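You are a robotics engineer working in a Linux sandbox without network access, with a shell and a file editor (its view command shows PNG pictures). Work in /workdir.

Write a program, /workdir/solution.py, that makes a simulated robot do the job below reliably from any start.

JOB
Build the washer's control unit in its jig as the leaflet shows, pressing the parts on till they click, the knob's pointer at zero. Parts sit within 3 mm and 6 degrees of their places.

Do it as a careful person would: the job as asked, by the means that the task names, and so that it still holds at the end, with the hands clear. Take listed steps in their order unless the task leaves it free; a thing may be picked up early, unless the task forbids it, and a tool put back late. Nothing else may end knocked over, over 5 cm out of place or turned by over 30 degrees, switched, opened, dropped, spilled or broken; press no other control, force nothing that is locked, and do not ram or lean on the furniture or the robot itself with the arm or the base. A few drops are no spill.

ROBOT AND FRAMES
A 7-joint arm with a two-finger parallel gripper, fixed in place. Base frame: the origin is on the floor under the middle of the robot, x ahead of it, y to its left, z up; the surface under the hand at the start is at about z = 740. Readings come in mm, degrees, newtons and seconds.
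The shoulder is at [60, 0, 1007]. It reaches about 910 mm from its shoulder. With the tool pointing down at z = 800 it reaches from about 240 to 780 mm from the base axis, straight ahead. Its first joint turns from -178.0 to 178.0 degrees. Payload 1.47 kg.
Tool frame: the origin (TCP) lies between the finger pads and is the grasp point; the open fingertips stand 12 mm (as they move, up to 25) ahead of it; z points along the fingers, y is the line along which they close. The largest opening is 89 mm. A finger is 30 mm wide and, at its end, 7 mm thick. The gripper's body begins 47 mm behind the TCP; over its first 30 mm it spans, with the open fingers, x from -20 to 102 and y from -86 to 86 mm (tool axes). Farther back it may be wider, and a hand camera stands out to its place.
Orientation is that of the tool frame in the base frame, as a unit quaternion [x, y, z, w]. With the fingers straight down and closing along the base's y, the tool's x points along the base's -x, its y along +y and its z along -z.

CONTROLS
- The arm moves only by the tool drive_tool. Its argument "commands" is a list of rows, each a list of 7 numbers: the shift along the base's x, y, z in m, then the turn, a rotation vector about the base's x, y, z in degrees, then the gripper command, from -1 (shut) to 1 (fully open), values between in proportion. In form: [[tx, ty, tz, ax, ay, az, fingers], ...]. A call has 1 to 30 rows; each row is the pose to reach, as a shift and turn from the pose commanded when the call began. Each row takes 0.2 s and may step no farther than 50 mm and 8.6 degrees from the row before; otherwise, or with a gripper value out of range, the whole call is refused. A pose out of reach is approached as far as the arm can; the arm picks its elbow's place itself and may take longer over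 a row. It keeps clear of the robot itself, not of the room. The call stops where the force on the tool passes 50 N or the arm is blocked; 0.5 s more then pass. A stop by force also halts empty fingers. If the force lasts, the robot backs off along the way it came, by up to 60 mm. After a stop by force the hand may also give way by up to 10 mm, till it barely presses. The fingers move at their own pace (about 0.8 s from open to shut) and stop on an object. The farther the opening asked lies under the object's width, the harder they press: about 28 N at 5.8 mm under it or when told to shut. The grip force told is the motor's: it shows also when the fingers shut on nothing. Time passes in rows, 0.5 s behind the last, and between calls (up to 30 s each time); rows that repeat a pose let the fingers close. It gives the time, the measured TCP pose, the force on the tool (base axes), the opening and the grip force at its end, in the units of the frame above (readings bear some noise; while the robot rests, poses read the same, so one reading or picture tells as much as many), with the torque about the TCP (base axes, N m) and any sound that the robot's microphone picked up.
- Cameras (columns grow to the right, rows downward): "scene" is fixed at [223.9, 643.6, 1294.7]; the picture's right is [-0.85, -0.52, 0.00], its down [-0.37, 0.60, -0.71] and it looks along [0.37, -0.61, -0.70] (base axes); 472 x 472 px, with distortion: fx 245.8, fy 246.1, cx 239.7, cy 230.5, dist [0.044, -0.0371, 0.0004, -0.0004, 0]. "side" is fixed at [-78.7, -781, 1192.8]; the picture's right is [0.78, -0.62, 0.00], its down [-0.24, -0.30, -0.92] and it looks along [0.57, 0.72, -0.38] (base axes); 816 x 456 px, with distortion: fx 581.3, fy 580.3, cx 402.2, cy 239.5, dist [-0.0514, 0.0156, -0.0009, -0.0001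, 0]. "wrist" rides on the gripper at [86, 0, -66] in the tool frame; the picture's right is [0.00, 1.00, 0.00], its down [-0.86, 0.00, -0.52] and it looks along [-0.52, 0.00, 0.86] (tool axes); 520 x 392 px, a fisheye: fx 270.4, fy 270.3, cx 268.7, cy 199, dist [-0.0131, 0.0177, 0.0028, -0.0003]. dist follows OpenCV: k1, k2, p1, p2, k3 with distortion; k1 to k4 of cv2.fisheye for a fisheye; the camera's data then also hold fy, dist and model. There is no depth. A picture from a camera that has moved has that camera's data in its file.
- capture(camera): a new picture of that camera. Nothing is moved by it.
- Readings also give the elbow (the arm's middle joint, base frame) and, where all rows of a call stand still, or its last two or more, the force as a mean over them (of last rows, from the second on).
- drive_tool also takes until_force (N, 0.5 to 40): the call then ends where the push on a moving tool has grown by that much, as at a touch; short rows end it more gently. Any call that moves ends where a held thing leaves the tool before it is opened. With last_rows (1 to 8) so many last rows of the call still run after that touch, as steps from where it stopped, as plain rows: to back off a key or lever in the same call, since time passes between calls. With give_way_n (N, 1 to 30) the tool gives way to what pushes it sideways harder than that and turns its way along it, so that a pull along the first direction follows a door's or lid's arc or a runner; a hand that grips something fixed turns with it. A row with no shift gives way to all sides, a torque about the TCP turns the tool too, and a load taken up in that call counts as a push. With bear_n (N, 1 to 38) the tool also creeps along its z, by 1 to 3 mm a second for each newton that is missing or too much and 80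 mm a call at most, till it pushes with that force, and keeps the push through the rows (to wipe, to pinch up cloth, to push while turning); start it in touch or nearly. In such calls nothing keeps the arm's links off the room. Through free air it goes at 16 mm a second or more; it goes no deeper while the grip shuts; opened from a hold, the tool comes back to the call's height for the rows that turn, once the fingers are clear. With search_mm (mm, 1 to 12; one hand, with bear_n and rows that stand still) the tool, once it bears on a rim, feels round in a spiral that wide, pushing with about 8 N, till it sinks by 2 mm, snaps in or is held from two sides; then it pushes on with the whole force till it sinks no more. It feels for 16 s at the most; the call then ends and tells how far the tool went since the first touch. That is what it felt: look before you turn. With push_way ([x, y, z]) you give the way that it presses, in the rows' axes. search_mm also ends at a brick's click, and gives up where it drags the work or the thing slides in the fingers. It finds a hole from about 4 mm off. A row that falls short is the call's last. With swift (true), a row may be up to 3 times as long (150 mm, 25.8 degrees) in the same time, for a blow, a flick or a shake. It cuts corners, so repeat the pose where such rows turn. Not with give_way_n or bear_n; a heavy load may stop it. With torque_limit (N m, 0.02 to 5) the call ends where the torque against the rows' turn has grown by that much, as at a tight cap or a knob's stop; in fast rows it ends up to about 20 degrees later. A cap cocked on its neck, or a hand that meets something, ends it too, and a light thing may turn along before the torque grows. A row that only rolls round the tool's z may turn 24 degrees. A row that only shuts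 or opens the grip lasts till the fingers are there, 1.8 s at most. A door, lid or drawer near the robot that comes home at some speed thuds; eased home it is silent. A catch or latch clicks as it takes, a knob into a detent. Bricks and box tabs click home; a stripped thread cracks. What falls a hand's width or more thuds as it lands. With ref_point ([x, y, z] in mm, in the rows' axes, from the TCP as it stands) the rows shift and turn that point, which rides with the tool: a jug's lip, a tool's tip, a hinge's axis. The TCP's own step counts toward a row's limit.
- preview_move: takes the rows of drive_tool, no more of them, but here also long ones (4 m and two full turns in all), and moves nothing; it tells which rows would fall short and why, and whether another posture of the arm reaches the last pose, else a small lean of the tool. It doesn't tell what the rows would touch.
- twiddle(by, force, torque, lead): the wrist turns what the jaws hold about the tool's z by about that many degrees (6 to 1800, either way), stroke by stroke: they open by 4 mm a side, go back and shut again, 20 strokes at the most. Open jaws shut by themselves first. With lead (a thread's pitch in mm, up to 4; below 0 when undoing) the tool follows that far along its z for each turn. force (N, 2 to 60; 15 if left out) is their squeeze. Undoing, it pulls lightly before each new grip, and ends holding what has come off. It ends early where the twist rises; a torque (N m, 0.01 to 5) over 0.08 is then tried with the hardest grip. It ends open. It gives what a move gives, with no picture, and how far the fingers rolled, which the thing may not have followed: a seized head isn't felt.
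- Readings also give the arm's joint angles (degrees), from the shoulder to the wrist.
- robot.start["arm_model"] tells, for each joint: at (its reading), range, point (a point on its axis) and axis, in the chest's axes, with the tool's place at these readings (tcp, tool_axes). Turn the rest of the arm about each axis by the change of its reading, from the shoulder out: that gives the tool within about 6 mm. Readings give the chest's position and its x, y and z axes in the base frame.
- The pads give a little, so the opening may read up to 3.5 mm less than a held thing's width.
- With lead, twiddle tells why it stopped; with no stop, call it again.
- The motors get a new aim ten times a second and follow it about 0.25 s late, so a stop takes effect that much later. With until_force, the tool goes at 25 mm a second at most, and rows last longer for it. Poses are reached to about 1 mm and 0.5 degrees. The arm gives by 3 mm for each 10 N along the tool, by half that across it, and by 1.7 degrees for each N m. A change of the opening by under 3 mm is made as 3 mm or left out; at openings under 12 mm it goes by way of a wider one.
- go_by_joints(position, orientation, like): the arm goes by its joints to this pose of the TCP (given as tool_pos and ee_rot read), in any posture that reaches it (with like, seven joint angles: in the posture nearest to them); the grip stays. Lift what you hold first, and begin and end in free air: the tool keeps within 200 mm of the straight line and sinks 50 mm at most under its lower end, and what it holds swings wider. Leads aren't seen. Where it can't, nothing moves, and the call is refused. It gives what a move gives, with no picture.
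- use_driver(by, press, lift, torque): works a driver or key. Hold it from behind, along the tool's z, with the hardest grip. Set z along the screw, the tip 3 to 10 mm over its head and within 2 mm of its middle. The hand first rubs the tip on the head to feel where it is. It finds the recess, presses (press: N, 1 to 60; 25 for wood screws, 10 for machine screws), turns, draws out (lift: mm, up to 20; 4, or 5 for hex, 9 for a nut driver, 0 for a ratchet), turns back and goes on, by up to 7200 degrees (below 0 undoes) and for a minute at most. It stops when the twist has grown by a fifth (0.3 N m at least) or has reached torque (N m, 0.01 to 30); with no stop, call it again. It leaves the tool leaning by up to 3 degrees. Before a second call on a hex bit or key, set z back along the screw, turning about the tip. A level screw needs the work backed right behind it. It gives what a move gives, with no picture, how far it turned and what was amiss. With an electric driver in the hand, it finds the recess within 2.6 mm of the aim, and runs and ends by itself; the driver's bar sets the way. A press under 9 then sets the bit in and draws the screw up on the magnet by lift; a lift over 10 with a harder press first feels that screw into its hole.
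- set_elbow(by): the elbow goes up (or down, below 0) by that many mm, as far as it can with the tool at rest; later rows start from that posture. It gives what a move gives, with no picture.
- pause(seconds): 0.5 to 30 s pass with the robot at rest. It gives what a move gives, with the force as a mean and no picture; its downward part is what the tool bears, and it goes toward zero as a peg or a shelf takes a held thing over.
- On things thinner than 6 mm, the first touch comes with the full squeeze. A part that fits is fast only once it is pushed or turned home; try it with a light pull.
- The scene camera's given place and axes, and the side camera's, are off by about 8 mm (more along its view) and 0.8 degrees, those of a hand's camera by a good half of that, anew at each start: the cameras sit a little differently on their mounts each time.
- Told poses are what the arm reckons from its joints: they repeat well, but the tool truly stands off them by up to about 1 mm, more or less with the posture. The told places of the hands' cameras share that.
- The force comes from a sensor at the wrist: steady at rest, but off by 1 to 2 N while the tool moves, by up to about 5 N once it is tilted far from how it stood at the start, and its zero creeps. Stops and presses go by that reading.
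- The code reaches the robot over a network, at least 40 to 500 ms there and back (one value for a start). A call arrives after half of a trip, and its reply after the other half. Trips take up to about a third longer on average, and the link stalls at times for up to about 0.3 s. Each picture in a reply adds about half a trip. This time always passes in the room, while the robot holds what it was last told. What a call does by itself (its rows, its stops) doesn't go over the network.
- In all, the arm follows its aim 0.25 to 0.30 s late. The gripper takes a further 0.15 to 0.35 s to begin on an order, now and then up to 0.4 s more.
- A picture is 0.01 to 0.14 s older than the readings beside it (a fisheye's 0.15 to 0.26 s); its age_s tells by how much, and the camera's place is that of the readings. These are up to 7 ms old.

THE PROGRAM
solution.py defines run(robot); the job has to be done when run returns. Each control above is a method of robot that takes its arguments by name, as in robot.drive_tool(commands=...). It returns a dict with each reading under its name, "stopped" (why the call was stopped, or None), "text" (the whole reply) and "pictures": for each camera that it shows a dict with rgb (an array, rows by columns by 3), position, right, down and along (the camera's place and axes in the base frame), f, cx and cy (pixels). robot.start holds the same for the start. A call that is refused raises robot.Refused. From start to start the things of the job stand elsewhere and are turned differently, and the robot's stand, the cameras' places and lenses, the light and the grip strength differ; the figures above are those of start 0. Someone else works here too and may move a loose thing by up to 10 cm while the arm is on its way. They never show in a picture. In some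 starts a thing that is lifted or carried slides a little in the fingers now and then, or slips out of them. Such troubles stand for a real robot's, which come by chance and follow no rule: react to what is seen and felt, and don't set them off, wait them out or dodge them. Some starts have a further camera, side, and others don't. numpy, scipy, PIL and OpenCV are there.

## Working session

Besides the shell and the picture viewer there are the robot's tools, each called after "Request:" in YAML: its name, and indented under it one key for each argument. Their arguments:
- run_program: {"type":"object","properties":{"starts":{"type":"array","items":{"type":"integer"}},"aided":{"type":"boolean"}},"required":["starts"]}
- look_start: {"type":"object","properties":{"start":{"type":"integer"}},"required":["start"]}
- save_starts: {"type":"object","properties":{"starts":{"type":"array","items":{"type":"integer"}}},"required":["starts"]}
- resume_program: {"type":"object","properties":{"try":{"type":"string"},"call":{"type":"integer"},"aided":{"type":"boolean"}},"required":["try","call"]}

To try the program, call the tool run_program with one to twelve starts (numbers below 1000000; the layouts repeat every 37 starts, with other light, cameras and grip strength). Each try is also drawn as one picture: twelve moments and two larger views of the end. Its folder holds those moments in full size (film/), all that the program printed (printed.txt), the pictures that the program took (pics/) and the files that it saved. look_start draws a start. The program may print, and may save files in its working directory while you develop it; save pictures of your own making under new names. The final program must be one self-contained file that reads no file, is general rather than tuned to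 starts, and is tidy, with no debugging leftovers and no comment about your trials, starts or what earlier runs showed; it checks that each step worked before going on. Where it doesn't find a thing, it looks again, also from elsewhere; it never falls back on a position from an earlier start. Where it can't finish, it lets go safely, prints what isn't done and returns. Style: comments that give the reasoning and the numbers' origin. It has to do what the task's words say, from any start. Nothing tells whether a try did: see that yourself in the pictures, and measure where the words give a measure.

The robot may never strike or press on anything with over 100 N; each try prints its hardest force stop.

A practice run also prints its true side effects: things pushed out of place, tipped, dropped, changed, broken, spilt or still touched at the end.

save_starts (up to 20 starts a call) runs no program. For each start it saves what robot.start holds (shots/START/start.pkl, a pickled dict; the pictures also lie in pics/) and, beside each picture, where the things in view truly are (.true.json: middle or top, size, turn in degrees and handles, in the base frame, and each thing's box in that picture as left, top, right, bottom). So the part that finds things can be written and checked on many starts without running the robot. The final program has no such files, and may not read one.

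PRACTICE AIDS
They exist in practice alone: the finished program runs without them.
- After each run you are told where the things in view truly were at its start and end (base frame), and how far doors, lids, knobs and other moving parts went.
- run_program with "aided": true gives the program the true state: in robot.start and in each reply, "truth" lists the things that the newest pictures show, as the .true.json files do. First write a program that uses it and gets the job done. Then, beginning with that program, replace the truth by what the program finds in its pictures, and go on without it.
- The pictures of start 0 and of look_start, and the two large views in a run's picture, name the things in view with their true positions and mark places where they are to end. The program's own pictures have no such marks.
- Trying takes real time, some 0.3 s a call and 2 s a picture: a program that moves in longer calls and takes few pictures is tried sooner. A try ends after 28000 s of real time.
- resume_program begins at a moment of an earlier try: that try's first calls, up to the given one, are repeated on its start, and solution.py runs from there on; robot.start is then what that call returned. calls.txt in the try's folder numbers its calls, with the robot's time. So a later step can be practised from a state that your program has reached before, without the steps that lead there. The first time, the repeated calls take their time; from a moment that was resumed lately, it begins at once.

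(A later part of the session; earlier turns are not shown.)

```bash
cd /workdir && cat src/h_kin.py
```

```text
# ---------------------------------------------------------------- the arm

class Kinematics:
    """The arm's joints, from the model in robot.start."""

    # With the elbow bent less than 42 degrees the arm is within 10 mm of full
    # stretch and no longer follows a straight line well.
    LEAST_BEND = 42.0

    def __init__(self, start):
        model, chest = start['arm_model'], np.array(start['chest position'])
        self.at = np.array(model['at'])
        self.low, self.high = np.array(model['range']).T + [[3], [-3]]
        self.low[3] = self.LEAST_BEND
        self.points = np.array(model['point']) + chest
        self.axes = np.array(model['axis']) / np.linalg.norm(model['axis'], axis=1, keepdims=True)
        self.tool = pose(np.array(model['tcp']) + chest, np.array(model['tool_axes']).T)
        self.shoulder = self.points[0]

    def forward(self, joints):
        """The tool's pose, and each joint's place and axis."""
        rotation, offset, points, axes = np.eye(3), np.zeros(3), [], []
        for point, axis, angle in zip(self.points, self.axes, joints - self.at):
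            points.append(rotation @ point + offset)
            axes.append(rotation @ axis)
            own = turn(axis * angle)
            offset = offset + rotation @ (point - own @ point)
            rotation = rotation @ own
        return pose(offset, rotation) @ self.tool, np.array(points), np.array(axes)

    def bearing(self, point):
        return heading(point - self.shoulder)

    def radius(self, point):
        return float(np.linalg.norm((point - self.shoulder)[:2]))

    def at_polar(self, radius, bearing, z):
        return np.array([*(self.shoulder + radius * direction(bearing))[:2], z])

    def solve(self, tool):
        """The elbow-up posture that reaches a pose, or None. The third joint stays at zero."""
        bearing = self.bearing(tool[:3, 3])
        roll = wrap(bearing - heading(tool[:3, 1]) - 90)
        joints, moving = np.array([bearing, 25, 0, 110, 0, 45, roll], float), [0, 1, 3, 4, 5, 6]
        for _ in range(25):
            reached, points, axes = self.forward(joints)
            # 200 mm of lever put turns and shifts on one scale.
            error = np.r_[tool[:3, 3] - reached[:3, 3], 200 * np.radians(turn_of(tool[:3, :3] @ reached[:3, :3].T))]
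            if np.linalg.norm(error) < 0.3:
                joints[[0, 4, 6]] = wrap(joints[[0, 4, 6]])
                return joints if np.all((joints >= self.low) & (joints <= self.high)) else None
            slopes = np.vstack([np.cross(axes, reached[:3, 3] - points).T, 200 * axes.T])[:, moving]
            step = np.degrees(np.linalg.solve(slopes.T @ slopes + 30 * np.eye(6), slopes.T @ error))
            joints[moving] += step * min(1, 30 / np.abs(step).max())
        return None


def hand(position, yaw, lean=0.0):
    """A tool pose, fingers down, with the camera on the side that yaw names.

    A lean above zero swings the fingertips toward that side and raises the camera.
    """
    return flat(*position, yaw) @ spin(y=-lean) @ spin(x=180)


class Dropped(Exception):
    """The part has left the fingers."""


class Arm:
    """The robot's controls in terms of poses."""

    def __init__(self, robot):
        self.robot, self.reply = robot, robot.start
        self.kinematics = Kinematics(robot.start)
        self.aim = self.tool
        self.fingers = 1.0
        # The camera's pose is always reckoned from the tool's, since it is the fingers that have to
        # meet what it sees. The pose told with each picture strays from that by up to 0.3 degrees.
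        picture = robot.start['pictures']['wrist']
        axes = Rotation.from_matrix(np.stack([picture[name] for name in ('right', 'down', 'along')], 1))
        self.mount = inverse(self.tool) @ pose(picture['position'], axes.as_matrix())
        self.snapped = False    # whether the last catch that was heard snapped in, rather than popped out
        self.load = None        # the opening at which a part is held

    @property
    def tool(self):
        return pose(self.reply['tool_pos'], Rotation.from_quat(self.reply['ee_rot']).as_matrix())

    @property
    def opening(self):
        return self.reply['grip_width']

    @property
    def joints(self):
        return np.array(self.reply['joint angles'])

    def note(self, reply):
        self.reply = reply
        for sound in re.findall('snap|pop', ' '.join(re.findall('^heard.*', reply['text'], re.MULTILINE))):
            self.snapped = sound == 'snap'
        if reply['stopped']:
            self.aim = self.tool
        if self.load and self.opening < self.load - 4:
            self.load = None
            raise Dropped
        return not reply['stopped']

    def drive(self, poses, **options):
        """One row for each pose. Tells whether the call ran to its end."""
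        rows = [[*((p - self.aim)[:3, 3] / 1000), *turn_of(p[:3, :3] @ self.aim[:3, :3].T), self.fingers]
                for p in poses]
        reply = self.robot.drive_tool(commands=[[float(x) for x in row] for row in rows], **options)
        self.aim = poses[-1]
        return self.note(reply)

    def follow(self, poses, **options):
        return all(self.drive(poses[k:k + 30], **options) for k in range(0, len(poses), 30))

    def line(self, target, step=25.0, via=(), **options):
        """Straight moves from pose to pose. The last row is repeated, so that the arm is at rest for a picture."""
        poses = []
        for start, end in pairwise([self.aim, *via, target]):
            offset, swing = (end - start)[:3, 3], turn_of(end[:3, :3] @ start[:3, :3].T)
            count = int(max(np.linalg.norm(offset) / step, np.linalg.norm(swing) / 7)) + 1
            poses += [pose(start[:3, 3] + offset * k / count, turn(swing * k / count) @ start[:3, :3])
                      for k in range(1, count + 1)]
        return self.follow(poses + [target], **options)

    def stay(self, rows, **options):
        return self.drive([self.aim] * rows, **options)

    def open_to(self, opening):
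        """Sets the opening that the following rows ask for; the command is linear in it."""
        self.fingers = float(np.clip(opening / 44.4 - 1, -1, 1))

    def sink(self, target, start, force):
        """Down onto a pose from start mm over it, till a touch. Tells whether there was one.

        Friction leaves the joints up to 1 mm short, alike for all of a move in one
        direction. So the miss is read on the way down and taken off the aim.
        """
        above = shift(z=start) @ target
        self.line(above, 5)
        offset, swing = (above - self.tool)[:3, 3] * (1, 1, 0), above[:3, :3] @ self.tool[:3, :3].T
        aim = pose(target[:3, 3] + offset, swing @ target[:3, :3])
        return not self.drive([shift(z=z) @ aim for z in np.arange(start - 3, -5, -3)], until_force=force)

    def relax(self):
        """Takes the load off without a pull or a shove: after a stop, the arm aims at where it truly is."""
        self.drive([self.aim @ shift(z=z) for z in range(1, 9)], until_force=1.5)

    def by_joints(self, joints):
        target = self.kinematics.forward(joints)[0]
        try:
            reply = self.robot.go_by_joints(
                position=target[:3, 3].tolist(), like=joints.tolist(),
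                orientation=Rotation.from_matrix(target[:3, :3]).as_quat().tolist())
        except self.robot.Refused:
            # The same way in rows; 3 degrees of all joints together stay under a row's 50 mm.
            postures = np.linspace(self.joints, joints, int(np.abs(joints - self.joints).sum() / 3) + 2)
            return self.follow([self.kinematics.forward(posture)[0] for posture in postures])
        self.aim = target
        return self.note(reply)

    def look(self):
        reply = self.robot.capture(camera='wrist')
        return View(reply['pictures']['wrist'], self.tool, self.opening, self.mount)
```

```bash
cd /workdir && cat src/i_plan.py
```

```text
# ---------------------------------------------------------------- planning

def hand_points(opening):
    """Points on the outside of the fingers, the body and the camera, in the tool frame."""
    tip, inner = tip_depth(opening), opening / 2
    half = np.vstack([
        lattice(np.linspace(-15, 15, 5), (inner, inner + 7.5), tip - np.array([0, 8, 16, 28])),
        lattice((-19, 0, 19), (inner + 20, inner + 36), (tip - 42,)),
        lattice((-20, 10, 40, 70, 102), (0, 43, 86), (-47, -77)),
        lattice((-40, 35, 110), (0, 43, 86), (-85, -120)),
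        lattice((-45, 45), (0, 55), (-170,))])
    return np.vstack([half, half * (1, -1, 1)])


def fingertips(width):
    """The corners of the fingers' ends as they hold a part, in the tool frame."""
    return lattice((-15, 15), (-width / 2 - 4, width / 2 + 4), (tip_depth(width),))


def swung(thing, tool, swing):
    """A thing as it is after the hand that holds it has turned by the swing, a rotation vector in its own axes."""
    return Thing(thing.kind, tool @ spin(*swing) @ inverse(tool) @ thing.frame)


@dataclass
class Hold:
    """A place where the fingers can close on a part."""
    point: np.ndarray
    yaw: float
    span: float
    suits_seat: bool
    tips: float = 2.0       # how high over the bench the fingertips stay
    slack: float = 12.0     # how much wider than the span the fingers come
    cost: float = 0.0
    rolls: bool = True      # whether the hand may lean sideways; the pads then tip the part likewise


@dataclass
class Grasp:
    tool: np.ndarray
    width: float
    use: str                # 'seat': straight to its seat; 'flip': to turn it up; 'shift': to lay it elsewhere; 'fish'
    cost: float = 0.0
    slack: float = 12.0
    swing: tuple = (0, 0, 0)    # how the hand turns before it sets a flipped part down

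    @property
    def opening(self):
        return self.width + self.slack

    def likeness(self, other):
        """1 if both close along one line, within about 30 degrees; 2 if at the same place, too; else 0."""
        return (abs(self.tool[:3, 1] @ other.tool[:3, 1]) > 0.85) * (1 + (gap(self.tool, other.tool) < 4))


class Planner:
    """Chooses grasps, resting places and routes that the arm reaches and that touch nothing."""

    TRAVEL = 150.0      # the TCP's height in transit: the fingertips pass 58 mm over the finished unit
    APPROACH = 32.0     # the last stretch to a part goes along the fingers
    # The lean at the grasp and the swing of a flip. The hand's body keeps 20 mm off the bench
    # between leans of -28 and 62 degrees, which makes just a quarter turn.
    FLIPS = ((-28, 90), (62, -90), (-28, 65), (62, -65), (50, -65))

    def __init__(self, kinematics, bench):
        self.kinematics, self.bench = kinematics, bench
        self.foot = Bulk(pose(kinematics.shoulder - 150 * UP), np.array([100, 100, 260]), True)    # the arm's own

    def raised(self, tool):
        return shift(z=max(0.0, self.bench.level + self.TRAVEL - tool[2, 3])) @ tool

    def obstacles(self, but=None):
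        return self.bench.furniture() + [thing.bulk for thing in self.bench.things if thing is not but]

    def arm_clearance(self, joints, obstacles):
        """How far the forearm and wrist, taken as 55 mm thick all round, are from the bench and obstacles."""
        _, points, _ = self.kinematics.forward(joints)
        points = np.vstack([np.linspace(points[3], points[5], 7), np.linspace(points[5], points[6], 3)])
        return min(clearance(points, obstacles), points[:, 2].min() - self.bench.level) - 55

    def room(self, tool, opening, obstacles):
        """The hand's clearance on its way in to a pose; zero if the arm can't work there."""
        own = hand_points(opening)
        points = apply(tool, np.vstack([own - (0, 0, back) for back in (0, 16, self.APPROACH)]))
        room = clearance(points, obstacles + [self.foot])
        if room < 0.5 or apply(tool, own[own[:, 2] < -30])[:, 2].min() < self.bench.level + 8:
            return 0.0
        joints = self.kinematics.solve(tool)
        if joints is None or self.kinematics.solve(self.hover(tool)) is None:
            return 0.0
        return room if self.arm_clearance(joints, obstacles) >= 10 else 0.0

    def hover(self, tool, long=False):
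        """Where the last look at a part is taken. The camera stands back, if it can, to see a long one's near end."""
        back = self.raised(tool @ shift(35, 0, -110))
        if long and tool[2, 2] < -0.99 and self.kinematics.solve(back) is not None:
            return back
        return self.raised(tool @ shift(z=-110))

    def set_down(self, tool, width, height):
        """The tool moved up or down till the lowest corner of the fingers is so high over the bench."""
        return shift(z=self.bench.level + height - apply(tool, fingertips(width))[:, 2].min()) @ tool

    def holds(self, thing):
        """Where the fingers can close on a thing."""
        kind, frame = thing.kind, thing.frame
        x, length, width, height = kind.body
        middle = apply(frame, (x, 0, height / 2))
        if kind.round and abs(frame[2, 2]) > 0.9:
            # The knob's pointer is measured best when it points at the camera.
            return [Hold(middle, yaw_of(frame) + turned, width, kind is not KNOB or turned == 90, rolls=False)
                    for turned in range(0, 360, 15)]
        if kind.long and not thing.upright:     # 15 mm down its faces, short of the fascia's rims and pegs
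            span = height if kind is FASCIA else kind.size[2]
            tips = thing.points[:, 2].max() - self.bench.level - 15
            return [Hold(apply(frame, span / 2 * UP), yaw_of(frame) + turned, span, False, tips, rolls=False)
                    for turned in (0, 180)]
        if kind.long:
            usual = [Hold(middle, yaw_of(frame) + turned, width, True, kind.tips) for turned in (0, 180)]
            return usual + self.spare_holds(thing)
        # The selector can't be taken by foot and shaft.
        spans = (length, width) if kind is SELECTOR else (length, width, height)
        return [Hold(middle, heading(frame[:3, axis]) + turned, span, axis == 1 or kind is SELECTOR,
                     rolls=not kind.round)
                for axis, span in enumerate(spans) for turned in (-90, 90) if abs(frame[2, axis]) < 0.5]

    @staticmethod
    def spare_holds(thing):
        """Holds on a long part for when a neighbour, or the end of the reach, rules out the usual one."""
        kind, yaw = thing.kind, yaw_of(thing.frame)
        if kind is BOARD:       # by the other two faces of its transformer
            point = apply(thing.frame, (kind.body[0], 0, 0))
            return [Hold(point, yaw + turned, kind.body[1], False, 7, cost=60, rolls=False) for turned in (-90, 90)]
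        # Each place is x, y, span, tips and slack. The farther from the middle, the more the weight twists the pads.
        places = [(x, 0, kind.body[2], kind.tips, 12) for x in (-76, -38, 38, 76)]
        if kind is HOUSING:     # by one wall, between the ribs
            places += [(x, 26.7 * side, 5.9, 4.5, 12) for x in (-76, 0, 76) for side in (-1, 1)]
        else:                   # by a rail of the fascia, with one finger in its window
            places += [(0, 19 * side, 21, 8, 7) for side in (-1, 1)]
        return [Hold(apply(thing.frame, (x, y, 0)), yaw + turned, span, False, tips, slack, 0.7 * abs(x) + 40 * bool(y))
                for x, y, span, tips, slack in places for turned in (0, 180)]

    def grasps(self, thing):
        """The ways of taking a thing that bring it on: to its seat, or nearer to upright."""
        for hold in self.holds(thing):
            if thing.kind.long and not thing.upright:
                # On its side it stands a lean of 19 degrees at most; let go at 40, it falls onto its foot.
                tool = self.set_down(hand(hold.point, hold.yaw), hold.span, hold.tips)
                roll = -40 * np.sign(thing.frame[:3, 2] @ tool[:3, 1])
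                yield Grasp(tool, hold.span, 'flip', 100, swing=(roll, 0, 0))
            elif not thing.upright:
                yield from self.flips(thing, hold.yaw, hold.span)
            elif hold.suits_seat:
                yield Grasp(self.set_down(hand(hold.point, hold.yaw), hold.span, thing.kind.tips), hold.span, 'seat')

    def shifts(self, thing):
        """The ways of taking a thing only to lay it elsewhere: leaning to reach it, or off-centre to clear another."""
        top = 2 * (thing.middle[2] - self.bench.level)
        stances = list(product((-20, -10, 0, 10, 20, 28, 36, 44, 52), (0, -8, 8, -16, 16, -24, 24), (0,)))
        stances += product((0, 10), (0,), (-10, 10))
        for hold, (lean, side, aside) in product(self.holds(thing), stances):
            # A sideways lean lifts one fingertip; it still has to reach well down the part.
            lifted = hold.tips + (hold.span + 4) * np.sin(np.radians(abs(side)))
            if side and (not hold.rolls or lifted > top - (6 if hold.slack == 12 else 0)):
                continue
            tool = hand(hold.point, hold.yaw, lean) @ spin(x=side)
            # Leaning, the pad's lower corner is brought to the part, rather than its middle.
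            touch = apply(tool, (aside or np.clip(-lean / 2, -10, 10), 0, tip_depth(hold.span) - 4))
            tool = self.set_down(shift(*(hold.point - touch)[:2]) @ tool, hold.span, hold.tips)
            cost = 200 + hold.cost + abs(lean) + 2 * abs(side) + 2 * abs(aside)
            yield Grasp(tool, hold.span, 'shift', cost, min(hold.slack, 8) if aside else hold.slack)

    def flips(self, thing, yaw, span):
        """Grasps from which a swing about the line of the fingers turns a part's top upward by one face.

        The fingers have to clear the bench both before and after, so their end cuts across the
        part's corner. That leaves too little of the smallest parts: these are swung by 65 degrees
        only, and tip onto the new face when they are let go.
        """
        _, length, width, height = thing.kind.body
        if thing.kind.round:
            length = width = 0      # the pads touch it along a line
        skin = apply(thing.frame, lattice(*(np.linspace(-0.4, 0.4, 5) * size for size in (length, width)),
                                          np.linspace(0.1, 0.9, 5) * height))
        body = thing.points[thing.kind.points[:, 2] < height + 1]
        new_base, new_height = np.ptp(body[:, 2]), np.ptp(body @ direction(yaw))
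        tipping = np.degrees(np.arctan2(new_base, new_height))
        if new_height > 40 and not thing.kind.round:
            return
        moves = lattice(np.arange(-20, 21), (0,), np.arange(-32, 8))
        for lean, swing in self.FLIPS:
            tool = hand(thing.middle, yaw, lean)
            after = swung(thing, tool, (0, swing, 0))
            if after.frame[2, 2] < thing.frame[2, 2] + 0.5 or 90 - abs(swing) > 0.65 * tipping:
                continue
            corners = fingertips(span) + moves[:, None]
            clear = ((apply(tool, corners)[..., 2].min(1) > self.bench.level + 2)
                     & (apply(tool @ spin(y=swing), corners)[..., 2].min(1) > after.points[:, 2].min() + 2))
            on_pad = apply(inverse(tool), skin) - moves[:, None]
            covered = ((np.abs(on_pad[..., 0]) < 14.5) & (on_pad[..., 2] < tip_depth(span) - 0.5)).mean(1) * clear
            best = (covered - 0.002 * np.linalg.norm(moves - (0, 0, 7), axis=1)).argmax()
            if covered[best] > 0.1:
                cost = 100 + 60 * max(0.0, 0.6 - covered[best]) + 25 * (abs(swing) < 90)
                yield Grasp(tool @ pose(moves[best]), span, 'flip', cost, swing=(0, swing, 0))

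    def fishing(self, footprint, yaws, lowest, solids):
        """Grasps of something that lies on the solids and is known by its footprint: the narrow and deep ones first."""
        middle, grasps = footprint.mean(0), []
        for yaw, aside in product(yaws, (0, -8, 8)):
            across = (footprint - middle) @ direction(yaw + 90)
            span = np.ptp(across)
            place = flat(*middle, yaw) @ shift(aside, across.min() + span / 2)
            # The fingers come 5 mm wide of it, are 7 mm thick, and close in by up to 10 mm on a blurred outline.
            closing = np.arange(max(0, span / 2 - 10), span / 2 + 14, 2)
            swept = apply(place, lattice(range(-16, 17, 2), np.r_[closing, -closing], (0,)))
            tips = max([lowest] + [solid.top_over(swept) + 1 for solid in solids]) - self.bench.level
            tool = self.set_down(hand(place[:3, 3], yaw), span, tips)
            if span < 75 and self.room(tool, span + 10, self.bench.furniture(jig=False)):
                # What has dropped onto a socket or peg can't turn, and jams in a grip that is not square to the unit.
                skew = abs(wrap(yaw - yaw_of(self.bench.jig), 90)) > 1
                grasps.append(Grasp(tool, span, 'fish', tips + 0.2 * span + 0.2 * abs(aside) + 4 * skew, 10))
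        return sorted(grasps, key=lambda grasp: grasp.cost)

    def plan(self, thing, joints):
        """The best grasp and, unless it serves for the seat, where to set the thing down. None if there is none."""
        obstacles = self.obstacles(but=thing)
        for grasps in (self.grasps, self.shifts):
            rated = []
            for grasp in sorted(grasps(thing), key=lambda grasp: grasp.cost):
                if len(rated) > 3 and grasp.cost >= min(cost for cost, _ in rated):
                    break
                room = self.room(grasp.tool, grasp.opening, obstacles)
                if room:
                    roll = self.kinematics.solve(grasp.tool)[6]
                    # Room beyond 8 mm is of no use; of equal grasps, the one that turns the wrist least wins.
                    turning = abs(roll) + abs(roll - joints[6])
                    rated.append((grasp.cost + 6 * max(0.0, 8 - room) + turning / 30, grasp))
            # The search for a place takes seconds where there is none, so few grasps get one.
            for _, grasp in sorted(rated, key=itemgetter(0))[:4]:
                place = None if grasp.use == 'seat' else self.resting_place(thing, grasp)
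                if grasp.use == 'seat' or place is not None:
                    return grasp, place
        return None

    def resting_place(self, thing, grasp):
        """A free spot within easy reach where the grasp can leave the thing and the next can take it.

        Returns the thing's frame as it is let go and as it then lies, or None.
        """
        kinematics, bench = self.kinematics, self.bench
        held, obstacles = inverse(grasp.tool) @ thing.frame, self.obstacles(but=thing)
        released = swung(thing, grasp.tool, grasp.swing).grounded()
        settled = swung(thing, grasp.tool, 90 * np.sign(grasp.swing)).grounded()
        spots = [kinematics.at_polar(radius, bearing, bench.level)
                 for radius in range(360, 661, 30) for bearing in range(-90, 121, 4)]
        spots.sort(key=lambda spot: np.linalg.norm(spot - thing.middle) + abs(kinematics.radius(spot) - 520))
        facing, own = heading((released @ inverse(held))[:3, 1]) - 90, Thing(thing.kind, settled).bulk.points()
        places = (flat(*spot, kinematics.bearing(spot) - facing + turned)
                  for spot in spots if bench.on_mat(spot, 60) and clearance(spot[None] + 8 * UP, obstacles) > 40
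                  for turned in (0, 30, -30, 60, -60, 90, -90, 180))
        free = (place for place in places
                if bench.on_mat(apply(place, own), 30).all() and clearance(apply(place, own), obstacles) > 28)
        for place in islice(free, 400):
            later = self.grasps(Thing(thing.kind, place @ settled))
            if (self.room(place @ released @ inverse(held), grasp.opening, obstacles) > 8
                    and any(self.room(then.tool, then.opening, obstacles) > 3 for then in later)):
                return place @ released, place @ settled
        return None

    def low_way(self, joints, start, end, points):
        """Poses on the joints' direct way from one to the other, as low as the points (tool frame) allow; or None.

        40 mm over the bench, they pass over every loose part, wherever it may lie by now.
        """
        posture = self.kinematics.solve(end)
        if posture is None:
            return None
        postures = np.linspace(joints, posture, 4 * int(np.abs(posture - joints).max() / 6) + 5)
        way = [start, *(self.kinematics.forward(between)[0] for between in postures[1:-1]), end]
        depth = max(-(points @ tool[2, :3]).min() for tool in way)
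        for height in range(40, 101, 15):
            way = [shift(z=self.bench.level + height + depth - tool[2, 3]) @ tool for tool in way]
            if clearance(np.vstack([apply(tool, points) for tool in way]), self.bench.furniture() + [self.foot]) > 15:
                return way[::4]
        return None

    def route(self, start, end, points):
        """Postures from one to the other, such that the points (tool frame) clear the furniture.

        The arm may go directly, draw in before or after it swings round, or both.
        """
        furniture, level = self.bench.furniture() + [self.foot], self.bench.level
        tucked = self.kinematics.solve(hand(self.kinematics.at_polar(430, 0, level + self.TRAVEL + 30), 0))

        def facing(posture, other):
            return np.r_[other[0], posture[1:6], other[6]]

        routes = []
        for stops in ([], [facing(end, start)], [facing(start, end)], [facing(tucked, start), facing(tucked, end)]):
            stops = [start, *stops, end]
            postures = np.vstack([np.linspace(a, b, int(np.abs(b - a).max() / 6) + 2) for a, b in pairwise(stops)])
            swept = np.vstack([apply(self.kinematics.forward(posture)[0], points) for posture in postures])
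            routes.append((min(clearance(swept, furniture), swept[:, 2].min() - level - 30), stops))
            if routes[-1][0] > 25:
                break
        stops = max(routes, key=lambda route: route[0])[1]
        # go_by_joints keeps within 200 mm of the straight line, which holds for swings of up to 70 degrees.
        return [posture for a, b in pairwise(stops)
                for posture in np.linspace(a, b, int(abs(b[0] - a[0]) / 70) + 2)[1:]]
```

```bash
cd /workdir && sed -n 1,310p src/j_build.py
```

```text
# ---------------------------------------------------------------- the job

class Stuck(Exception):
    """The job can't go on."""


class Builder:
    RANGE = 960     # how far round the shoulder the bench is mapped: the arm's 910 mm, and half a small part's spot
    SURE = 0.38     # a right fit has a support of 0.5 or more, a misplaced one of under 0.3

    def __init__(self, robot):
        self.arm = Arm(robot)
        self.kinematics = self.arm.kinematics
        self.bench = Bench(level=740.0)     # the task's rough figure, till the fingers have felt it
        self.planner = Planner(self.kinematics, self.bench)
        self.unit = {}      # the jig and the long parts in it, by kind
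        self.held = None    # the part in the fingers, with its frame in the tool's
        self.grasp = None
        self.origin = None  # where that part was picked up
        self.sank = False   # whether it went all the way down onto its seat
        self.last_views = []    # of the unit, after the last step
        self.tumbled = set()    # the kinds of which a part may have fallen over

    def say(self, *words):
        pass

    # ------------------------------------------------------------ moving and looking

    def rise(self):
        above = self.planner.raised(self.arm.aim)
        if above[2, 3] > self.arm.aim[2, 3] + 1:
            self.arm.line(above, 40)

    def travel(self, target):
        """Straight up, across to over the target, and straight down. Tells whether it got there."""
        arm, planner = self.arm, self.planner
        points = hand_points(arm.opening)[::3]
        if self.held:
            points = np.vstack([points, self.held.bulk.points()[::5]])
            # A small part is carried low: the higher it falls from, the farther it bounces and rolls.
            way = not self.held.kind.long and planner.low_way(arm.joints, arm.aim, target, points)
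            if way:
                return arm.line(target, via=way)
        self.rise()
        posture = self.kinematics.solve(planner.raised(target))
        if posture is None:
            return False
        return all(arm.by_joints(stop) for stop in planner.route(arm.joints, posture, points)) and arm.line(target, 40)

    def look(self):
        return self.bench.balance(self.arm.look())

    def overlook(self, radius, bearing, lean):
        """A picture from 330 mm over the bench, as a list of one; empty if the arm can't get there."""
        eye = self.kinematics.at_polar(radius, bearing, self.bench.level + 330)
        self.arm.open_to(89)
        return [self.arm.look()] if self.travel(hand(eye, bearing, lean) @ pose(-self.arm.mount[:3, 3])) else []

    def sweep(self, offset):
        """Pictures of all that the arm reaches, in a near and a far ring."""
        return [view for radius, lean, bearings in ((400, 14, range(-50, 91, 35)), (530, 43, range(95, -56, -30)))
                for bearing in bearings for view in self.overlook(radius, bearing + offset, lean)]

    def view_along(self, frame):
        """Pictures from over both ends of something as long as the jig, or those that the arm can take."""
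        arm, views = self.arm, {}
        arm.open_to(89)
        for yaw in sorted((yaw_of(frame), yaw_of(frame) + 180), key=lambda yaw: -direction(yaw) @ arm.aim[:3, 0]):
            if self.travel(hand((*frame[:2, 3], self.bench.level + 165), yaw) @ shift(35)):
                views[yaw] = self.look()
        return [views[yaw] for yaw in sorted(views)]

    def take_stock(self, views):
        """Finds the loose parts anew in a sweep's pictures."""
        bench = self.bench
        bench.things = []
        # Each long part is blanked once found, so that one grey strip is not taken for another.
        for kind in (FASCIA, BOARD, HOUSING):
            if kind not in self.unit:
                plan = Plan(views, self.kinematics.shoulder, self.RANGE, bench.level + 8, bench.large())
                thing = bench.find_long(kind, plan, views)
                bench.things += [thing] if thing else []
        for view in views:
            bench.update(view)
        self.say('stock', len(bench.things), bench.things)

    def survey(self):
        bench, shoulder = self.bench, self.kinematics.shoulder
        for offset in (0, 17, -17):
            views = self.sweep(offset)
            bench.learn_mat(views)
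            views = [bench.balance(view) for view in views]
            plan = Plan(views, shoulder, self.RANGE, bench.level + 8)
            jig, bench.leaflet = bench.find_long(JIG, plan, views), bench.find_leaflet(plan, views)
            if jig and self.calibrate(jig.frame):
                break
        else:
            raise Stuck('the jig was not found')
        for view in views:
            view.remount(self.arm.mount)
        plan = Plan(views, shoulder, self.RANGE, bench.level)
        bench.edge, bench.leaflet = plan.outline(), bench.find_leaflet(plan, views)
        self.take_stock(views)
        self.last_views = self.view_along(bench.jig)

    def calibrate(self, jig):
        """Feels the jig's height, and finds how the camera sits from pictures of the jig."""
        arm, bench = self.arm, self.bench
        yaw, views = yaw_of(jig), []
        # Opposite sides tell the mount's shift from the jig's, two heights tell its turn, and the lean its height.
        stances = (-30, 150, 0, 0), (-90, 70, 0, 0), (0, 150, 90, 25), (90, 70, 180, 0), (30, 150, 180, 0)
        for x, height, turned, lean in stances:
            if self.travel(hand(apply(jig, (x, 0, 8)), yaw + turned, lean) @ shift(z=-height)):
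                views.append(self.look())
        arm.open_to(18)
        plate = hand(apply(jig, (0, 0, 8 + tip_depth(18))), yaw + 180)
        arm.line(shift(z=15) @ plate, 40)
        touched = not arm.line(shift(z=-15) @ plate, 3, until_force=3)
        level = arm.tool[2, 3] - tip_depth(arm.opening) - 8
        arm.line(shift(z=30) @ plate)
        if not touched:
            return False
        bench.level = jig[2, 3] = level
        mount, frame, support = fit_mount(views, JIG.shape, jig)
        self.say('calibrated', level, (inverse(arm.mount) @ mount)[:3, 3], turn_of(inverse(arm.mount) @ mount), frame[:2, 3], yaw_of(frame), support)
        if support < 0.6:       # the jig's plain, sharp edges give 0.7 or more
            return False
        # Only now is its label sure to be seen where it is looked for.
        ends = [Thing(JIG, frame @ spin(z=turned)) for turned in (0, 180)]
        thing = max(ends, key=lambda end: bench.marked(end, views, 2))
        arm.mount, bench.jig, self.unit = mount, thing.frame, {JIG: thing}
        return True

    # ------------------------------------------------------------ picking up

    def known(self, kind):
        return [thing for thing in self.bench.things if thing.kind is kind and thing.belief]

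    def find(self, kind):
        """A loose part of this kind that can be taken, the surest and nearest; if none is known, it is searched for."""
        for offset in (17, -17, 0):
            if not self.known(kind):
                self.take_stock([self.bench.balance(view) for view in self.sweep(offset)])
        if not self.known(kind):
            raise Stuck(f'no {kind.name} was found')
        things = sorted(self.known(kind), key=lambda thing: gap(thing.frame, self.bench.jig) - 600 * thing.belief)
        return next((thing for thing in things if self.planner.plan(thing, self.arm.joints)), things[0])

    def view_round(self, point):
        """Two pictures of the surroundings of a place, a near and a far one."""
        views = []
        for beyond in (-70, 70):
            radius = self.kinematics.radius(point) + beyond
            eye = np.clip(radius - 60, 400, 530)
            # The fingers take up the lower part of the picture, so the place is put 14 degrees
            # above the camera's axis, which itself lies 31 degrees under the fingers' line.
            lean = np.clip(np.degrees(np.arctan2(radius - eye, 330)) + 17, 10, 55)
            views += [self.bench.balance(view) for view in self.overlook(eye, self.kinematics.bearing(point), lean)]
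        return views

    def look_round(self, kind, point):
        """Looks for a part round the place where it was lost from sight."""
        bench, views = self.bench, self.view_round(point)
        if views and kind.long:
            thing = bench.find_long(kind, Plan(views, point, 320, bench.level + 8, bench.large()), views)
            bench.things += [thing] if thing else []
        for view in views:
            bench.update(view)
        self.say('looked round', self.known(kind))

    def look_again(self, thing, others):
        """The part as a new picture shows it, or None if it is not there."""
        bench, kind, view = self.bench, thing.kind, self.look()
        thing.distance = np.inf
        bench.update(view, others)
        if thing in bench.things:
            # It makes no spot of its own if it is long, or joins a neighbour in the picture.
            turning = 2.5 if kind.long else 12 if kind.period or not thing.upright else 0
            thing.frame, support = fit(view, kind.shape, thing.frame, (6, 6, 0, 0, 0, turning),
                                       turn(kind.long * yaw_of(thing.frame) * UP))
            if kind.long and thing.upright:
                support *= bench.marked(thing, [view], 2) ** 0.5
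            thing.belief, thing.distance = support * (support > self.SURE), np.linalg.norm(thing.middle - view.eye)
            self.say('refitted', thing, support)
            if kind.long and not thing.belief:
                bench.things.remove(thing)
        seen = min(self.known(kind), key=lambda other: gap(other.frame, thing.frame), default=None)
        if seen and gap(seen.frame, thing.frame) < 130 and seen.distance < 350:
            if kind is RING and seen.frame[:3, 2] @ thing.frame[:3, 2] < -0.5:      # a picture doesn't tell its top
                seen.frame = seen.overturned()
            return seen
        self.look_round(kind, thing.middle)
        return None

    def examine(self, thing):
        """Close pictures of a part from three sides; in one from afar, a part that has fallen over may seem upright."""
        self.arm.open_to(89)
        views = []
        for turned in (-120, 0, 120):
            # With the TCP 55 mm over the bench, the camera looks down at about 50 degrees and sees top and
            # side alike. Where the hand has no room for that, it stands back along the line of sight.
            near = hand((*thing.middle[:2], self.bench.level + 55), self.kinematics.bearing(thing.middle) + turned)
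            stances = [near @ shift(0.75 * back, 0, -back) for back in (0, 30, 60, 95)]
            stances = [tool for tool in stances if self.planner.room(tool, 89, self.planner.obstacles()) > 8]
            if stances and self.travel(stances[0]):
                views.append(self.look())
        return views

    def fetch(self, kind):
        """Takes a part as its seat needs it, first standing it up or bringing it nearer if need be."""
        arm, planner = self.arm, self.planner
        thing, others, retaken = None, [], False
        for attempt in range(20):
            if thing is None:
                thing, others = self.find(kind), []
            if not thing.upright and kind is not SELECTOR:      # which is delivered lying
                self.tumbled.add(kind)
            if kind in self.tumbled and not kind.long and not others:
                others = self.examine(thing)
                thing = self.look_again(thing, others[:-1]) if others else thing
                self.say('examined', len(others), thing)
                if thing is None:
                    continue
            plan = planner.plan(thing, arm.joints)
            if plan is None:
                self.say('NOTE no plan', thing)
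                self.bench.things.remove(thing)
                self.look_round(kind, thing.middle)
                thing = None
                continue
            arm.open_to(plan[0].opening)
            hover = planner.hover(plan[0].tool, kind.long)
            thing = self.look_again(thing, others) if self.travel(hover) else None
            plan = thing and planner.plan(thing, arm.joints)
            self.say('seen', kind.name, thing, plan)
            if not plan:
                continue
            grasp, place = plan
            # The picture should be fresh when the fingers go down. If it calls for a grasp a long
            # way off, another is taken from there; but only once, as two grasps may be equally good.
            step = inverse(hover) @ planner.hover(grasp.tool, kind.long)
            if np.linalg.norm(step[:3, 3]) > 45 or np.linalg.norm(turn_of(step)) > 35:
                retaken = not retaken
                if retaken or not self.travel(hover @ step):
                    continue
            others, retaken = [], False
            # The pads give by up to 3.5 mm, but mostly by under 1. A part's height and width differ
            # by 1.5 mm or more, so the opening tells whether one that has fallen really stands upright.
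            wary = kind in self.tumbled and not kind.long and attempt < 8
            if not self.grip(thing, grasp, 4.5 if place else 1.3 if wary else 3.5):
                continue
            if place is None:
                return
            thing = self.lay_down(*place)
        raise Stuck(f'the {kind.name} could not be picked up')

    def grip(self, thing, grasp, tolerance=4.5):
        """Goes down to a part and shuts on it. Tells whether it holds it, as wide as planned within the tolerance."""
        arm, fishing = self.arm, grasp.use == 'fish'
        arm.open_to(grasp.opening)
        before = grasp.tool @ shift(z=-self.planner.APPROACH)
        arm.line(before, 35)
        touched = not arm.line(grasp.tool, 5, until_force=5)
        # A touch near the end is the fingertips on what the part lies on; an earlier one, on a part.
        if np.linalg.norm((grasp.tool - arm.tool)[:3, 3]) > (2.5 if touched and not fishing else 6):
            self.say('descent stopped', (grasp.tool - arm.tool)[:3, 3])
            arm.line(before)
            return False
        if touched:
            self.say('touched', (grasp.tool - arm.tool)[:3, 3], arm.reply['force'])
            arm.line(shift(z=0.7) @ arm.tool)
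        arm.open_to(0)
        arm.stay(1)
        self.say('gripped', arm.opening, grasp.width, arm.reply['grasp_force'], (inverse(grasp.tool) @ arm.tool)[:3, 3])
        # The pads centre and square the part; along them, it stays where it was.
        along = (inverse(arm.tool) @ grasp.tool)[:3, 3] * (1, 0, 1)
        self.held, self.grasp = Thing(thing.kind, shift(*along) @ inverse(grasp.tool) @ thing.frame), grasp
        if fishing:
            good = arm.opening > min(thing.kind.size) - 2
        else:
            # The fingers would also shut on a long part that has been moved along itself.
            good = abs(arm.opening - grasp.width) < tolerance and (
                not thing.kind.long or self.fit_held(self.look())[1] > self.SURE)
        if not good:
            self.say('NOTE bad grip')
            self.let_go(max(arm.opening + 6, grasp.opening))
            return False
        arm.load = arm.opening
        self.bench.things = [other for other in self.bench.things if other is not thing]
        return True

    def lay_down(self, released, settled):
        """Sets the held part down on the bench, by touch. Returns it as a loose thing."""
        arm, thing = self.arm, Thing(self.held.kind, settled)
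        tool = released @ inverse(self.held.frame)
        if self.travel(shift(z=26) @ tool):
            arm.line(shift(z=-4) @ tool, 4, until_force=4)
            self.say('laid', (arm.tool - tool)[:3, 3], arm.reply['force'], arm.opening)
        self.let_go(self.grasp.opening)
        self.bench.things.append(thing)
        return thing

    def put_back(self):
        """Lays a part that is held upright back on the bench."""
        thing = self.carried()
        level = Thing(thing.kind, flat(*thing.frame[:3, 3], yaw_of(thing.frame)))
        grasp = Grasp(level.frame @ inverse(self.held.frame), self.grasp.width, 'shift')
        place = self.planner.resting_place(level, grasp) or (self.origin, self.origin)
```

```bash
cd /workdir && sed -n 311,610p src/j_build.py
```

```text
        return self.lay_down(*place)

    def let_go(self, opening):
        arm = self.arm
        self.held = arm.load = None
        arm.open_to(opening)
        arm.stay(1)
        arm.line(arm.aim @ shift(z=-self.planner.APPROACH), 16)

    # ------------------------------------------------------------ fitting

    def carried(self):
        return self.held and Thing(self.held.kind, self.arm.tool @ self.held.frame)

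    def refit_base(self, views, base):
        """Measures a long part in the unit anew: it has a millimetre of play. Tells whether it was seen."""
        things = (*self.unit.values(), self.carried())
        covers = [(thing.shape, thing.frame) for thing in things if thing and thing is not base]
        play = (2.5, 2.5, 0, 0, 0, 0.8)
        fits = [fit(view, base.shape, base.frame, play, base.frame[:3, :3], covers) for view in views]
        self.say('base', base.kind.name, *[((inverse(self.bench.jig) @ frame)[:2, 3], yaw_of(inverse(self.bench.jig) @ frame), support) for frame, support in fits])
        frames = [frame for frame, support in fits if support > self.SURE]
        if frames:
            mean = np.mean(frames, 0)
            base.frame = flat(*mean[:3, 3], yaw_of(mean))
        return bool(frames)

    def fit_held(self, view):
        """The held part's frame in the tool's as the picture shows it, and the support."""
        kind, frame = self.held.kind, view.tool @ self.held.frame
        if kind.long:       # shift, tilt and skew are too many for one search, so they take turns
            plays = (4, 1.5, 6, 0, 0, 0), (6, 0, 10, 0, 7, 0), (2, 1.5, 0, 0, 0, 1), (2, 0, 2, 0, 1.5, 0)
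        else:               # on a small part, a slide down the fingers looks like one along them
            plays = [(5, 1, 0, 0, 0, 10 if kind is KNOB else 3 if kind.period else 0)]
        for play in plays:
            frame, support = fit(view, kind.shape, frame, play, view.tool[:3, :3])
        self.say('held', (inverse(view.tool) @ frame - self.held.frame)[:3, 3], turn_of(inverse(view.tool) @ frame @ inverse(self.held.frame)), support)
        return inverse(view.tool) @ frame, support

    def measure_held(self, view):
        """Takes note of how the part sits in the fingers now. Tells whether it sits well enough to be fitted."""
        held = self.held
        frame, support = self.fit_held(view)
        change, middle = frame @ inverse(held.frame), apply(held.frame, (held.kind.body[0], 0, 0))
        # Between the pads it can only slide in their plane, and tilt about the line of the fingers.
        slide, tilt = (apply(change, middle) - middle) * (1, 0, 1), turn_of(change)[1]
        slid = np.linalg.norm(slide)
        if support < self.SURE or slid > 2.5 and not held.kind.long:
            self.say('SLID?', slide, support)
            return False
        if held.kind.long and max(slid, abs(tilt)) > 1.5:
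            self.say('SLID', slide, tilt)
            held.frame = pose(middle + slide) @ spin(y=tilt) @ pose(-middle) @ held.frame
            return slid < 7 and abs(tilt) < 5
        # Nothing has slid. The picture before the grasp and this one are equally good, to 0.5 mm; so they are averaged.
        rotation = (frame if held.kind is KNOB else held.frame)[:3, :3]     # the pads don't square the knob's pointer
        held.frame = pose(held.frame[:3, 3] + (slide[0] / 2, 0, 0), rotation)
        return True

    def seated(self, seat):
        """The tool's pose with the held part on the seat: fingers across the unit, the camera over its middle."""
        held, kind = self.held.frame, self.held.kind
        turns = np.arange(0, 360, kind.period) if kind.period else [half - yaw_of(inverse(held)) for half in (0, 180)]
        inward = -np.sign(apply(inverse(self.bench.jig), seat[:3, 3])[0] + 5) * seat[:3, 0]
        return max((seat @ spin(z=turned) @ inverse(held) for turned in turns), key=lambda tool: tool[:3, 0] @ inward)

    def press(self, target):
        """Lowers the held part onto its seat and presses it home. Tells whether it is home."""
        arm, catches = self.arm, self.held.kind not in (HOUSING, BOARD)

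        def height():
            return arm.tool[2, 3] - target[2, 3]

        state = lambda name: self.say(name, (inverse(target) @ arm.tool)[:3, 3] * (1, 1, -1), turn_of(inverse(target) @ arm.tool), arm.reply['force'], arm.snapped, arm.opening)
        arm.snapped = False
        arm.sink(target, 18, 4)
        state('touch')
        # Giving way sideways, the part follows its chamfers. It then rests on its catch,
        # 1.3 mm up, or on the rim of its peg or socket, 5 mm up.
        arm.stay(5, bear_n=14, give_way_n=1)
        state('light')
        if height() > 2.8 and not arm.snapped:
            arm.stay(3, bear_n=14, search_mm=4)
            state('search')
        for force, highest in ((28, 6), (37, 2.8), (37, 2.8)):
            # Over 5 mm aside, it has slid off its peg rather than onto it.
            if catches and not arm.snapped and height() < highest and gap(arm.tool, target) < 5:
                arm.stay(5, bear_n=force, give_way_n=1)
                state('press')
        arm.relax()
        state('unloaded')
        self.sank = height() < 0 and gap(arm.tool, target) < 3
        return arm.snapped if catches else height() < 2.2

    def bring(self, tool):
        """Carries the held part to a pose over the unit. Tells whether it got there.

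        A small one goes round the work rather than along it, and comes in from the side, if there is room.
        """
        across = self.bench.jig[:3, 1]
        beside = pose(100 * np.sign((self.arm.tool - tool)[:3, 3] @ across) * across) @ tool
        if self.held.kind.long or self.planner.room(beside, self.arm.opening, self.planner.obstacles()) < 6:
            return self.travel(tool)
        return self.travel(beside) and self.arm.line(tool)

    def insert(self, base, x, z, fussy):
        """Sets the held part on its seat and presses it home. Tells whether that worked; if not, it is still held."""
        arm, kind = self.arm, self.held.kind
        self.sank = False
        if not self.bring(shift(z=26) @ self.seated(base.frame @ shift(x, 0, z))):
            return False
        for _ in range(2):
            view = self.look()
            if not kind.long:
                self.refit_base([view], base)
            if not self.measure_held(view) and fussy:
                return False
            target = self.seated(base.frame @ shift(x, 0, z))
            if self.press(target):
                self.let_go(arm.opening + 8)
                return True
            arm.line(shift(z=26) @ target, 8)
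        return False

    def inspect(self, kind, base, x, z):
        """Tells whether a part has stayed home since the fingers left it; if so, it counts as part of the unit."""
        views, seat = self.view_along(self.bench.jig), base.frame @ shift(x, 0, z)
        if kind.long:
            self.unit[kind] = Thing(kind, seat)
        seen = {each: self.refit_base(views, self.unit[each])
                for each in ((FASCIA,) if FASCIA in self.unit else (HOUSING, BOARD)) if each in self.unit}
        if not kind.long:
            self.say('inspected', *[((inverse(base.frame @ shift(x, 0, z)) @ frame)[:2, 3], yaw_of(inverse(base.frame) @ frame), support) for frame, support in (fit(view, kind.shape, base.frame @ shift(x, 0, z), (3, 3, 0, 0, 0, 10 if kind.period else 0), seat[:3, :3]) for view in views)])
        # Housing and board only lie in their places; the others' catches are heard to snap in, or to pop out again.
        if not (seen[kind] if kind in (HOUSING, BOARD) else self.arm.snapped):
            self.say('NOTE not home')
            self.unit.pop(kind, None)
            return False
        if not kind.long:
            base.shape = base.shape.joined(kind.shape, x, z)
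        self.last_views = views
        return True

    def zero_knob(self, seat):
        """Checks the knob's pointer, and turns it to zero if it is off by over twice the fit's error of 1.7 degrees."""
        for _ in range(4):
            view = min(self.last_views, key=lambda view: gap(view.camera, seat))
            frame, support = max((fit(view, KNOB.shape, seat @ spin(z=turned), (2, 2, 0, 0, 0, 12), seat[:3, :3])
                                  for turned in range(0, 360, 20)), key=itemgetter(1))
            off = yaw_of(inverse(seat) @ frame)
            self.say('pointer', off, support)
            if abs(off) < 3.5 or support < self.SURE:
                return
            height = seat[2, 3] - self.bench.level + KNOB.tips
            tool = self.planner.set_down(hand(seat[:3, 3], yaw_of(seat) + off / 2), KNOB.size[0], height)
            grasp = Grasp(tool, KNOB.size[0], 'seat')
            self.arm.open_to(grasp.opening)
            if self.travel(self.planner.raised(tool)) and self.grip(Thing(KNOB, seat), grasp):
                self.arm.line(tool @ spin(z=off), torque_limit=0.4)     # the tool's z points down
                self.say('NOTE turned', turn_of(inverse(tool) @ self.arm.tool), self.arm.reply['torque'], self.arm.reply['stopped'])
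                self.let_go(grasp.opening)
            self.last_views = self.view_along(self.bench.jig)
        print("The knob's pointer is not at zero.")

    # ------------------------------------------------------------ after a slip

    def recover(self, kind, point):
        """Finds a part that left the fingers over the point, and lays it on the mat if it lies on anything else."""
        self.held = self.arm.load = None
        self.tumbled.add(kind)
        self.rise()
        self.arm.stay(3)
        tried = []
        for _ in range(6):
            thing, grasps = self.stray_long(kind, point) if kind.long else self.stray_small(kind, point)
            self.say('stray', thing, grasps[:1], thing and thing.frame[2])
            if not grasps:
                return
            # After a failure, the fingers rather close along another line, or take hold elsewhere.
            grasp = min(grasps, key=lambda grasp: grasp.cost + 4 * sum(map(grasp.likeness, tried)))
            point = thing.middle
            tried.append(grasp)
            self.arm.open_to(grasp.opening)
            if self.travel(self.planner.raised(grasp.tool)) and self.grip(thing, grasp):
                # Giving way, the hand centres on the part; pushed sideways, that would lift what it sits on.
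                self.arm.stay(4, give_way_n=1)
                self.say('centred', (inverse(grasp.tool) @ self.arm.tool)[:3, 3], turn_of(inverse(grasp.tool) @ self.arm.tool), self.arm.reply['force'], self.arm.opening)
                self.arm.aim = self.arm.tool
                self.arm.line(shift(z=30) @ self.arm.aim, 5, until_force=8)
                self.put_back()
                return

    def solids(self):
        return [solid for thing in (*self.unit.values(), *self.bench.things) for solid in thing.solids]

    def stray_small(self, kind, point):
        """A stand-in for a small part on the jig, whose pose is unknown, and grasps of it; none if it is not there."""
        self.look_round(kind, point)
        footprint = self.bench.footprint(self.view_along(self.bench.jig), self.last_views, self.solids())
        self.say('footprint', None if footprint is None else (apply(inverse(self.bench.jig), footprint.mean(0)), len(footprint)))
        if footprint is None:
            return None, []
        middle = footprint.mean(0)
        # A part on the mat right beside the jig casts its shadow on it.
        if any(thing.bulk.distances(middle[None])[0] < 15 for thing in self.known(kind)):
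            return None, []
        grasps = self.planner.fishing(footprint, yaw_of(self.bench.jig) + np.arange(0, 360, 15),
                                      max(self.bench.level + 2, middle[2] - 12), self.solids())
        return Thing(kind, pose(middle - 12 * UP)), grasps

    def stray_long(self, kind, point):
        """A long part and grasps of it; none if it lies flat on the mat or stands on its side."""
        bench = self.bench
        views = self.view_along(bench.jig)
        befores = self.last_views if len(views) == len(self.last_views) else []
        views += self.view_round(point)
        frame = bench.cover(kind, views, befores, point)
        views += self.view_along(frame)
        thing = bench.find_askew(kind, [frame], views)
        if thing is None and kind is not BOARD:     # the board is too thin to stand on its side
            place = flat(*frame[:2, 3], bench.level, yaw_of(frame))
            sides = [place @ Thing(kind, spin(x=roll)).grounded() for roll in (-90, 90)]
            # Pictures from across it tell its top from its foot.
            thing = bench.find_askew(kind, sides, views + self.view_along(place @ spin(z=90)))
        if thing is None:
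            return None, []
        lies_flat = thing.points[:, 2].max() < bench.level + kind.points[:, 2].max() + 4
        if lies_flat:
            thing.frame = flat(*thing.frame[:2, 3], bench.level, yaw_of(thing.frame))
        if lies_flat or thing.frame[2, 2] < 0.5:
            bench.things.append(thing)
            return thing, []
        x, _, width, height = kind.body
        foot = apply(thing.frame, lattice((x - 15, x + 15), (-width / 2, width / 2), (0,)))
        yaw = yaw_of(thing.frame)
        grasps = self.planner.fishing(foot + height / 2 * thing.frame[:3, 2], (yaw, yaw + 180),
                                      foot[:, 2].mean() + kind.tips, self.solids())
        # The pads will take out its roll, but not its pitch.
        thing.frame = flat(*thing.frame[:3, 3], yaw) @ spin(y=-np.degrees(np.arcsin(thing.frame[2, 0])))
        return thing, grasps

    # ------------------------------------------------------------ the steps

    def build(self, step):
        kind, onto, x, z = step
        base, lost_at = self.unit[onto], None
        for attempt in range(10):
            try:
                if lost_at is not None:
                    self.recover(kind, lost_at)
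                self.fetch(kind)
                self.origin, lost_at = self.carried().frame, None
                # A part that looks out of place is taken anew; if it keeps looking so, it is tried all the same.
                if not self.insert(base, x, z, fussy=attempt % 3 < 2):
                    thing = self.put_back()
                    # Upside down, the ring slips right over its rim and meets no catch.
                    if kind is RING and kind in self.tumbled and self.sank:
                        thing.frame = thing.overturned()
                    self.tumbled.add(kind)
                    if not self.refit_base(self.view_along(self.bench.jig), base):
                        raise Stuck(f'the {onto.name} has left its place')
                elif self.inspect(kind, base, x, z):
                    if kind is KNOB:
                        self.zero_knob(base.frame @ shift(x, 0, z))
                    return
                else:
                    lost_at = apply(base.frame, (x, 0, z))
            except Dropped:
                lost_at, self.held = self.carried().middle, None
                self.say('DROPPED', lost_at, apply(inverse(self.bench.jig), lost_at))
        raise Stuck(f'the {kind.name} did not go home')

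    def withdraw(self):
        """Leaves nothing in the hand, and the hand clear of everything."""
        if self.held:
            with suppress(Dropped):
                self.put_back()
        self.rise()


def run(robot):
    builder, done = Builder(robot), 0
    try:
        builder.survey()
        for step in STEPS:
            builder.build(step)
            done += 1
    except Exception as trouble:        # whatever it was, the hand still has to be cleared
        builder.say('NOTE', __import__('traceback').format_exc())
        print(f'Stopped: {trouble}. Not fitted:', ', '.join(step[0].name for step in STEPS[done:]))
    with suppress(robot.Refused):
        builder.withdraw()
```

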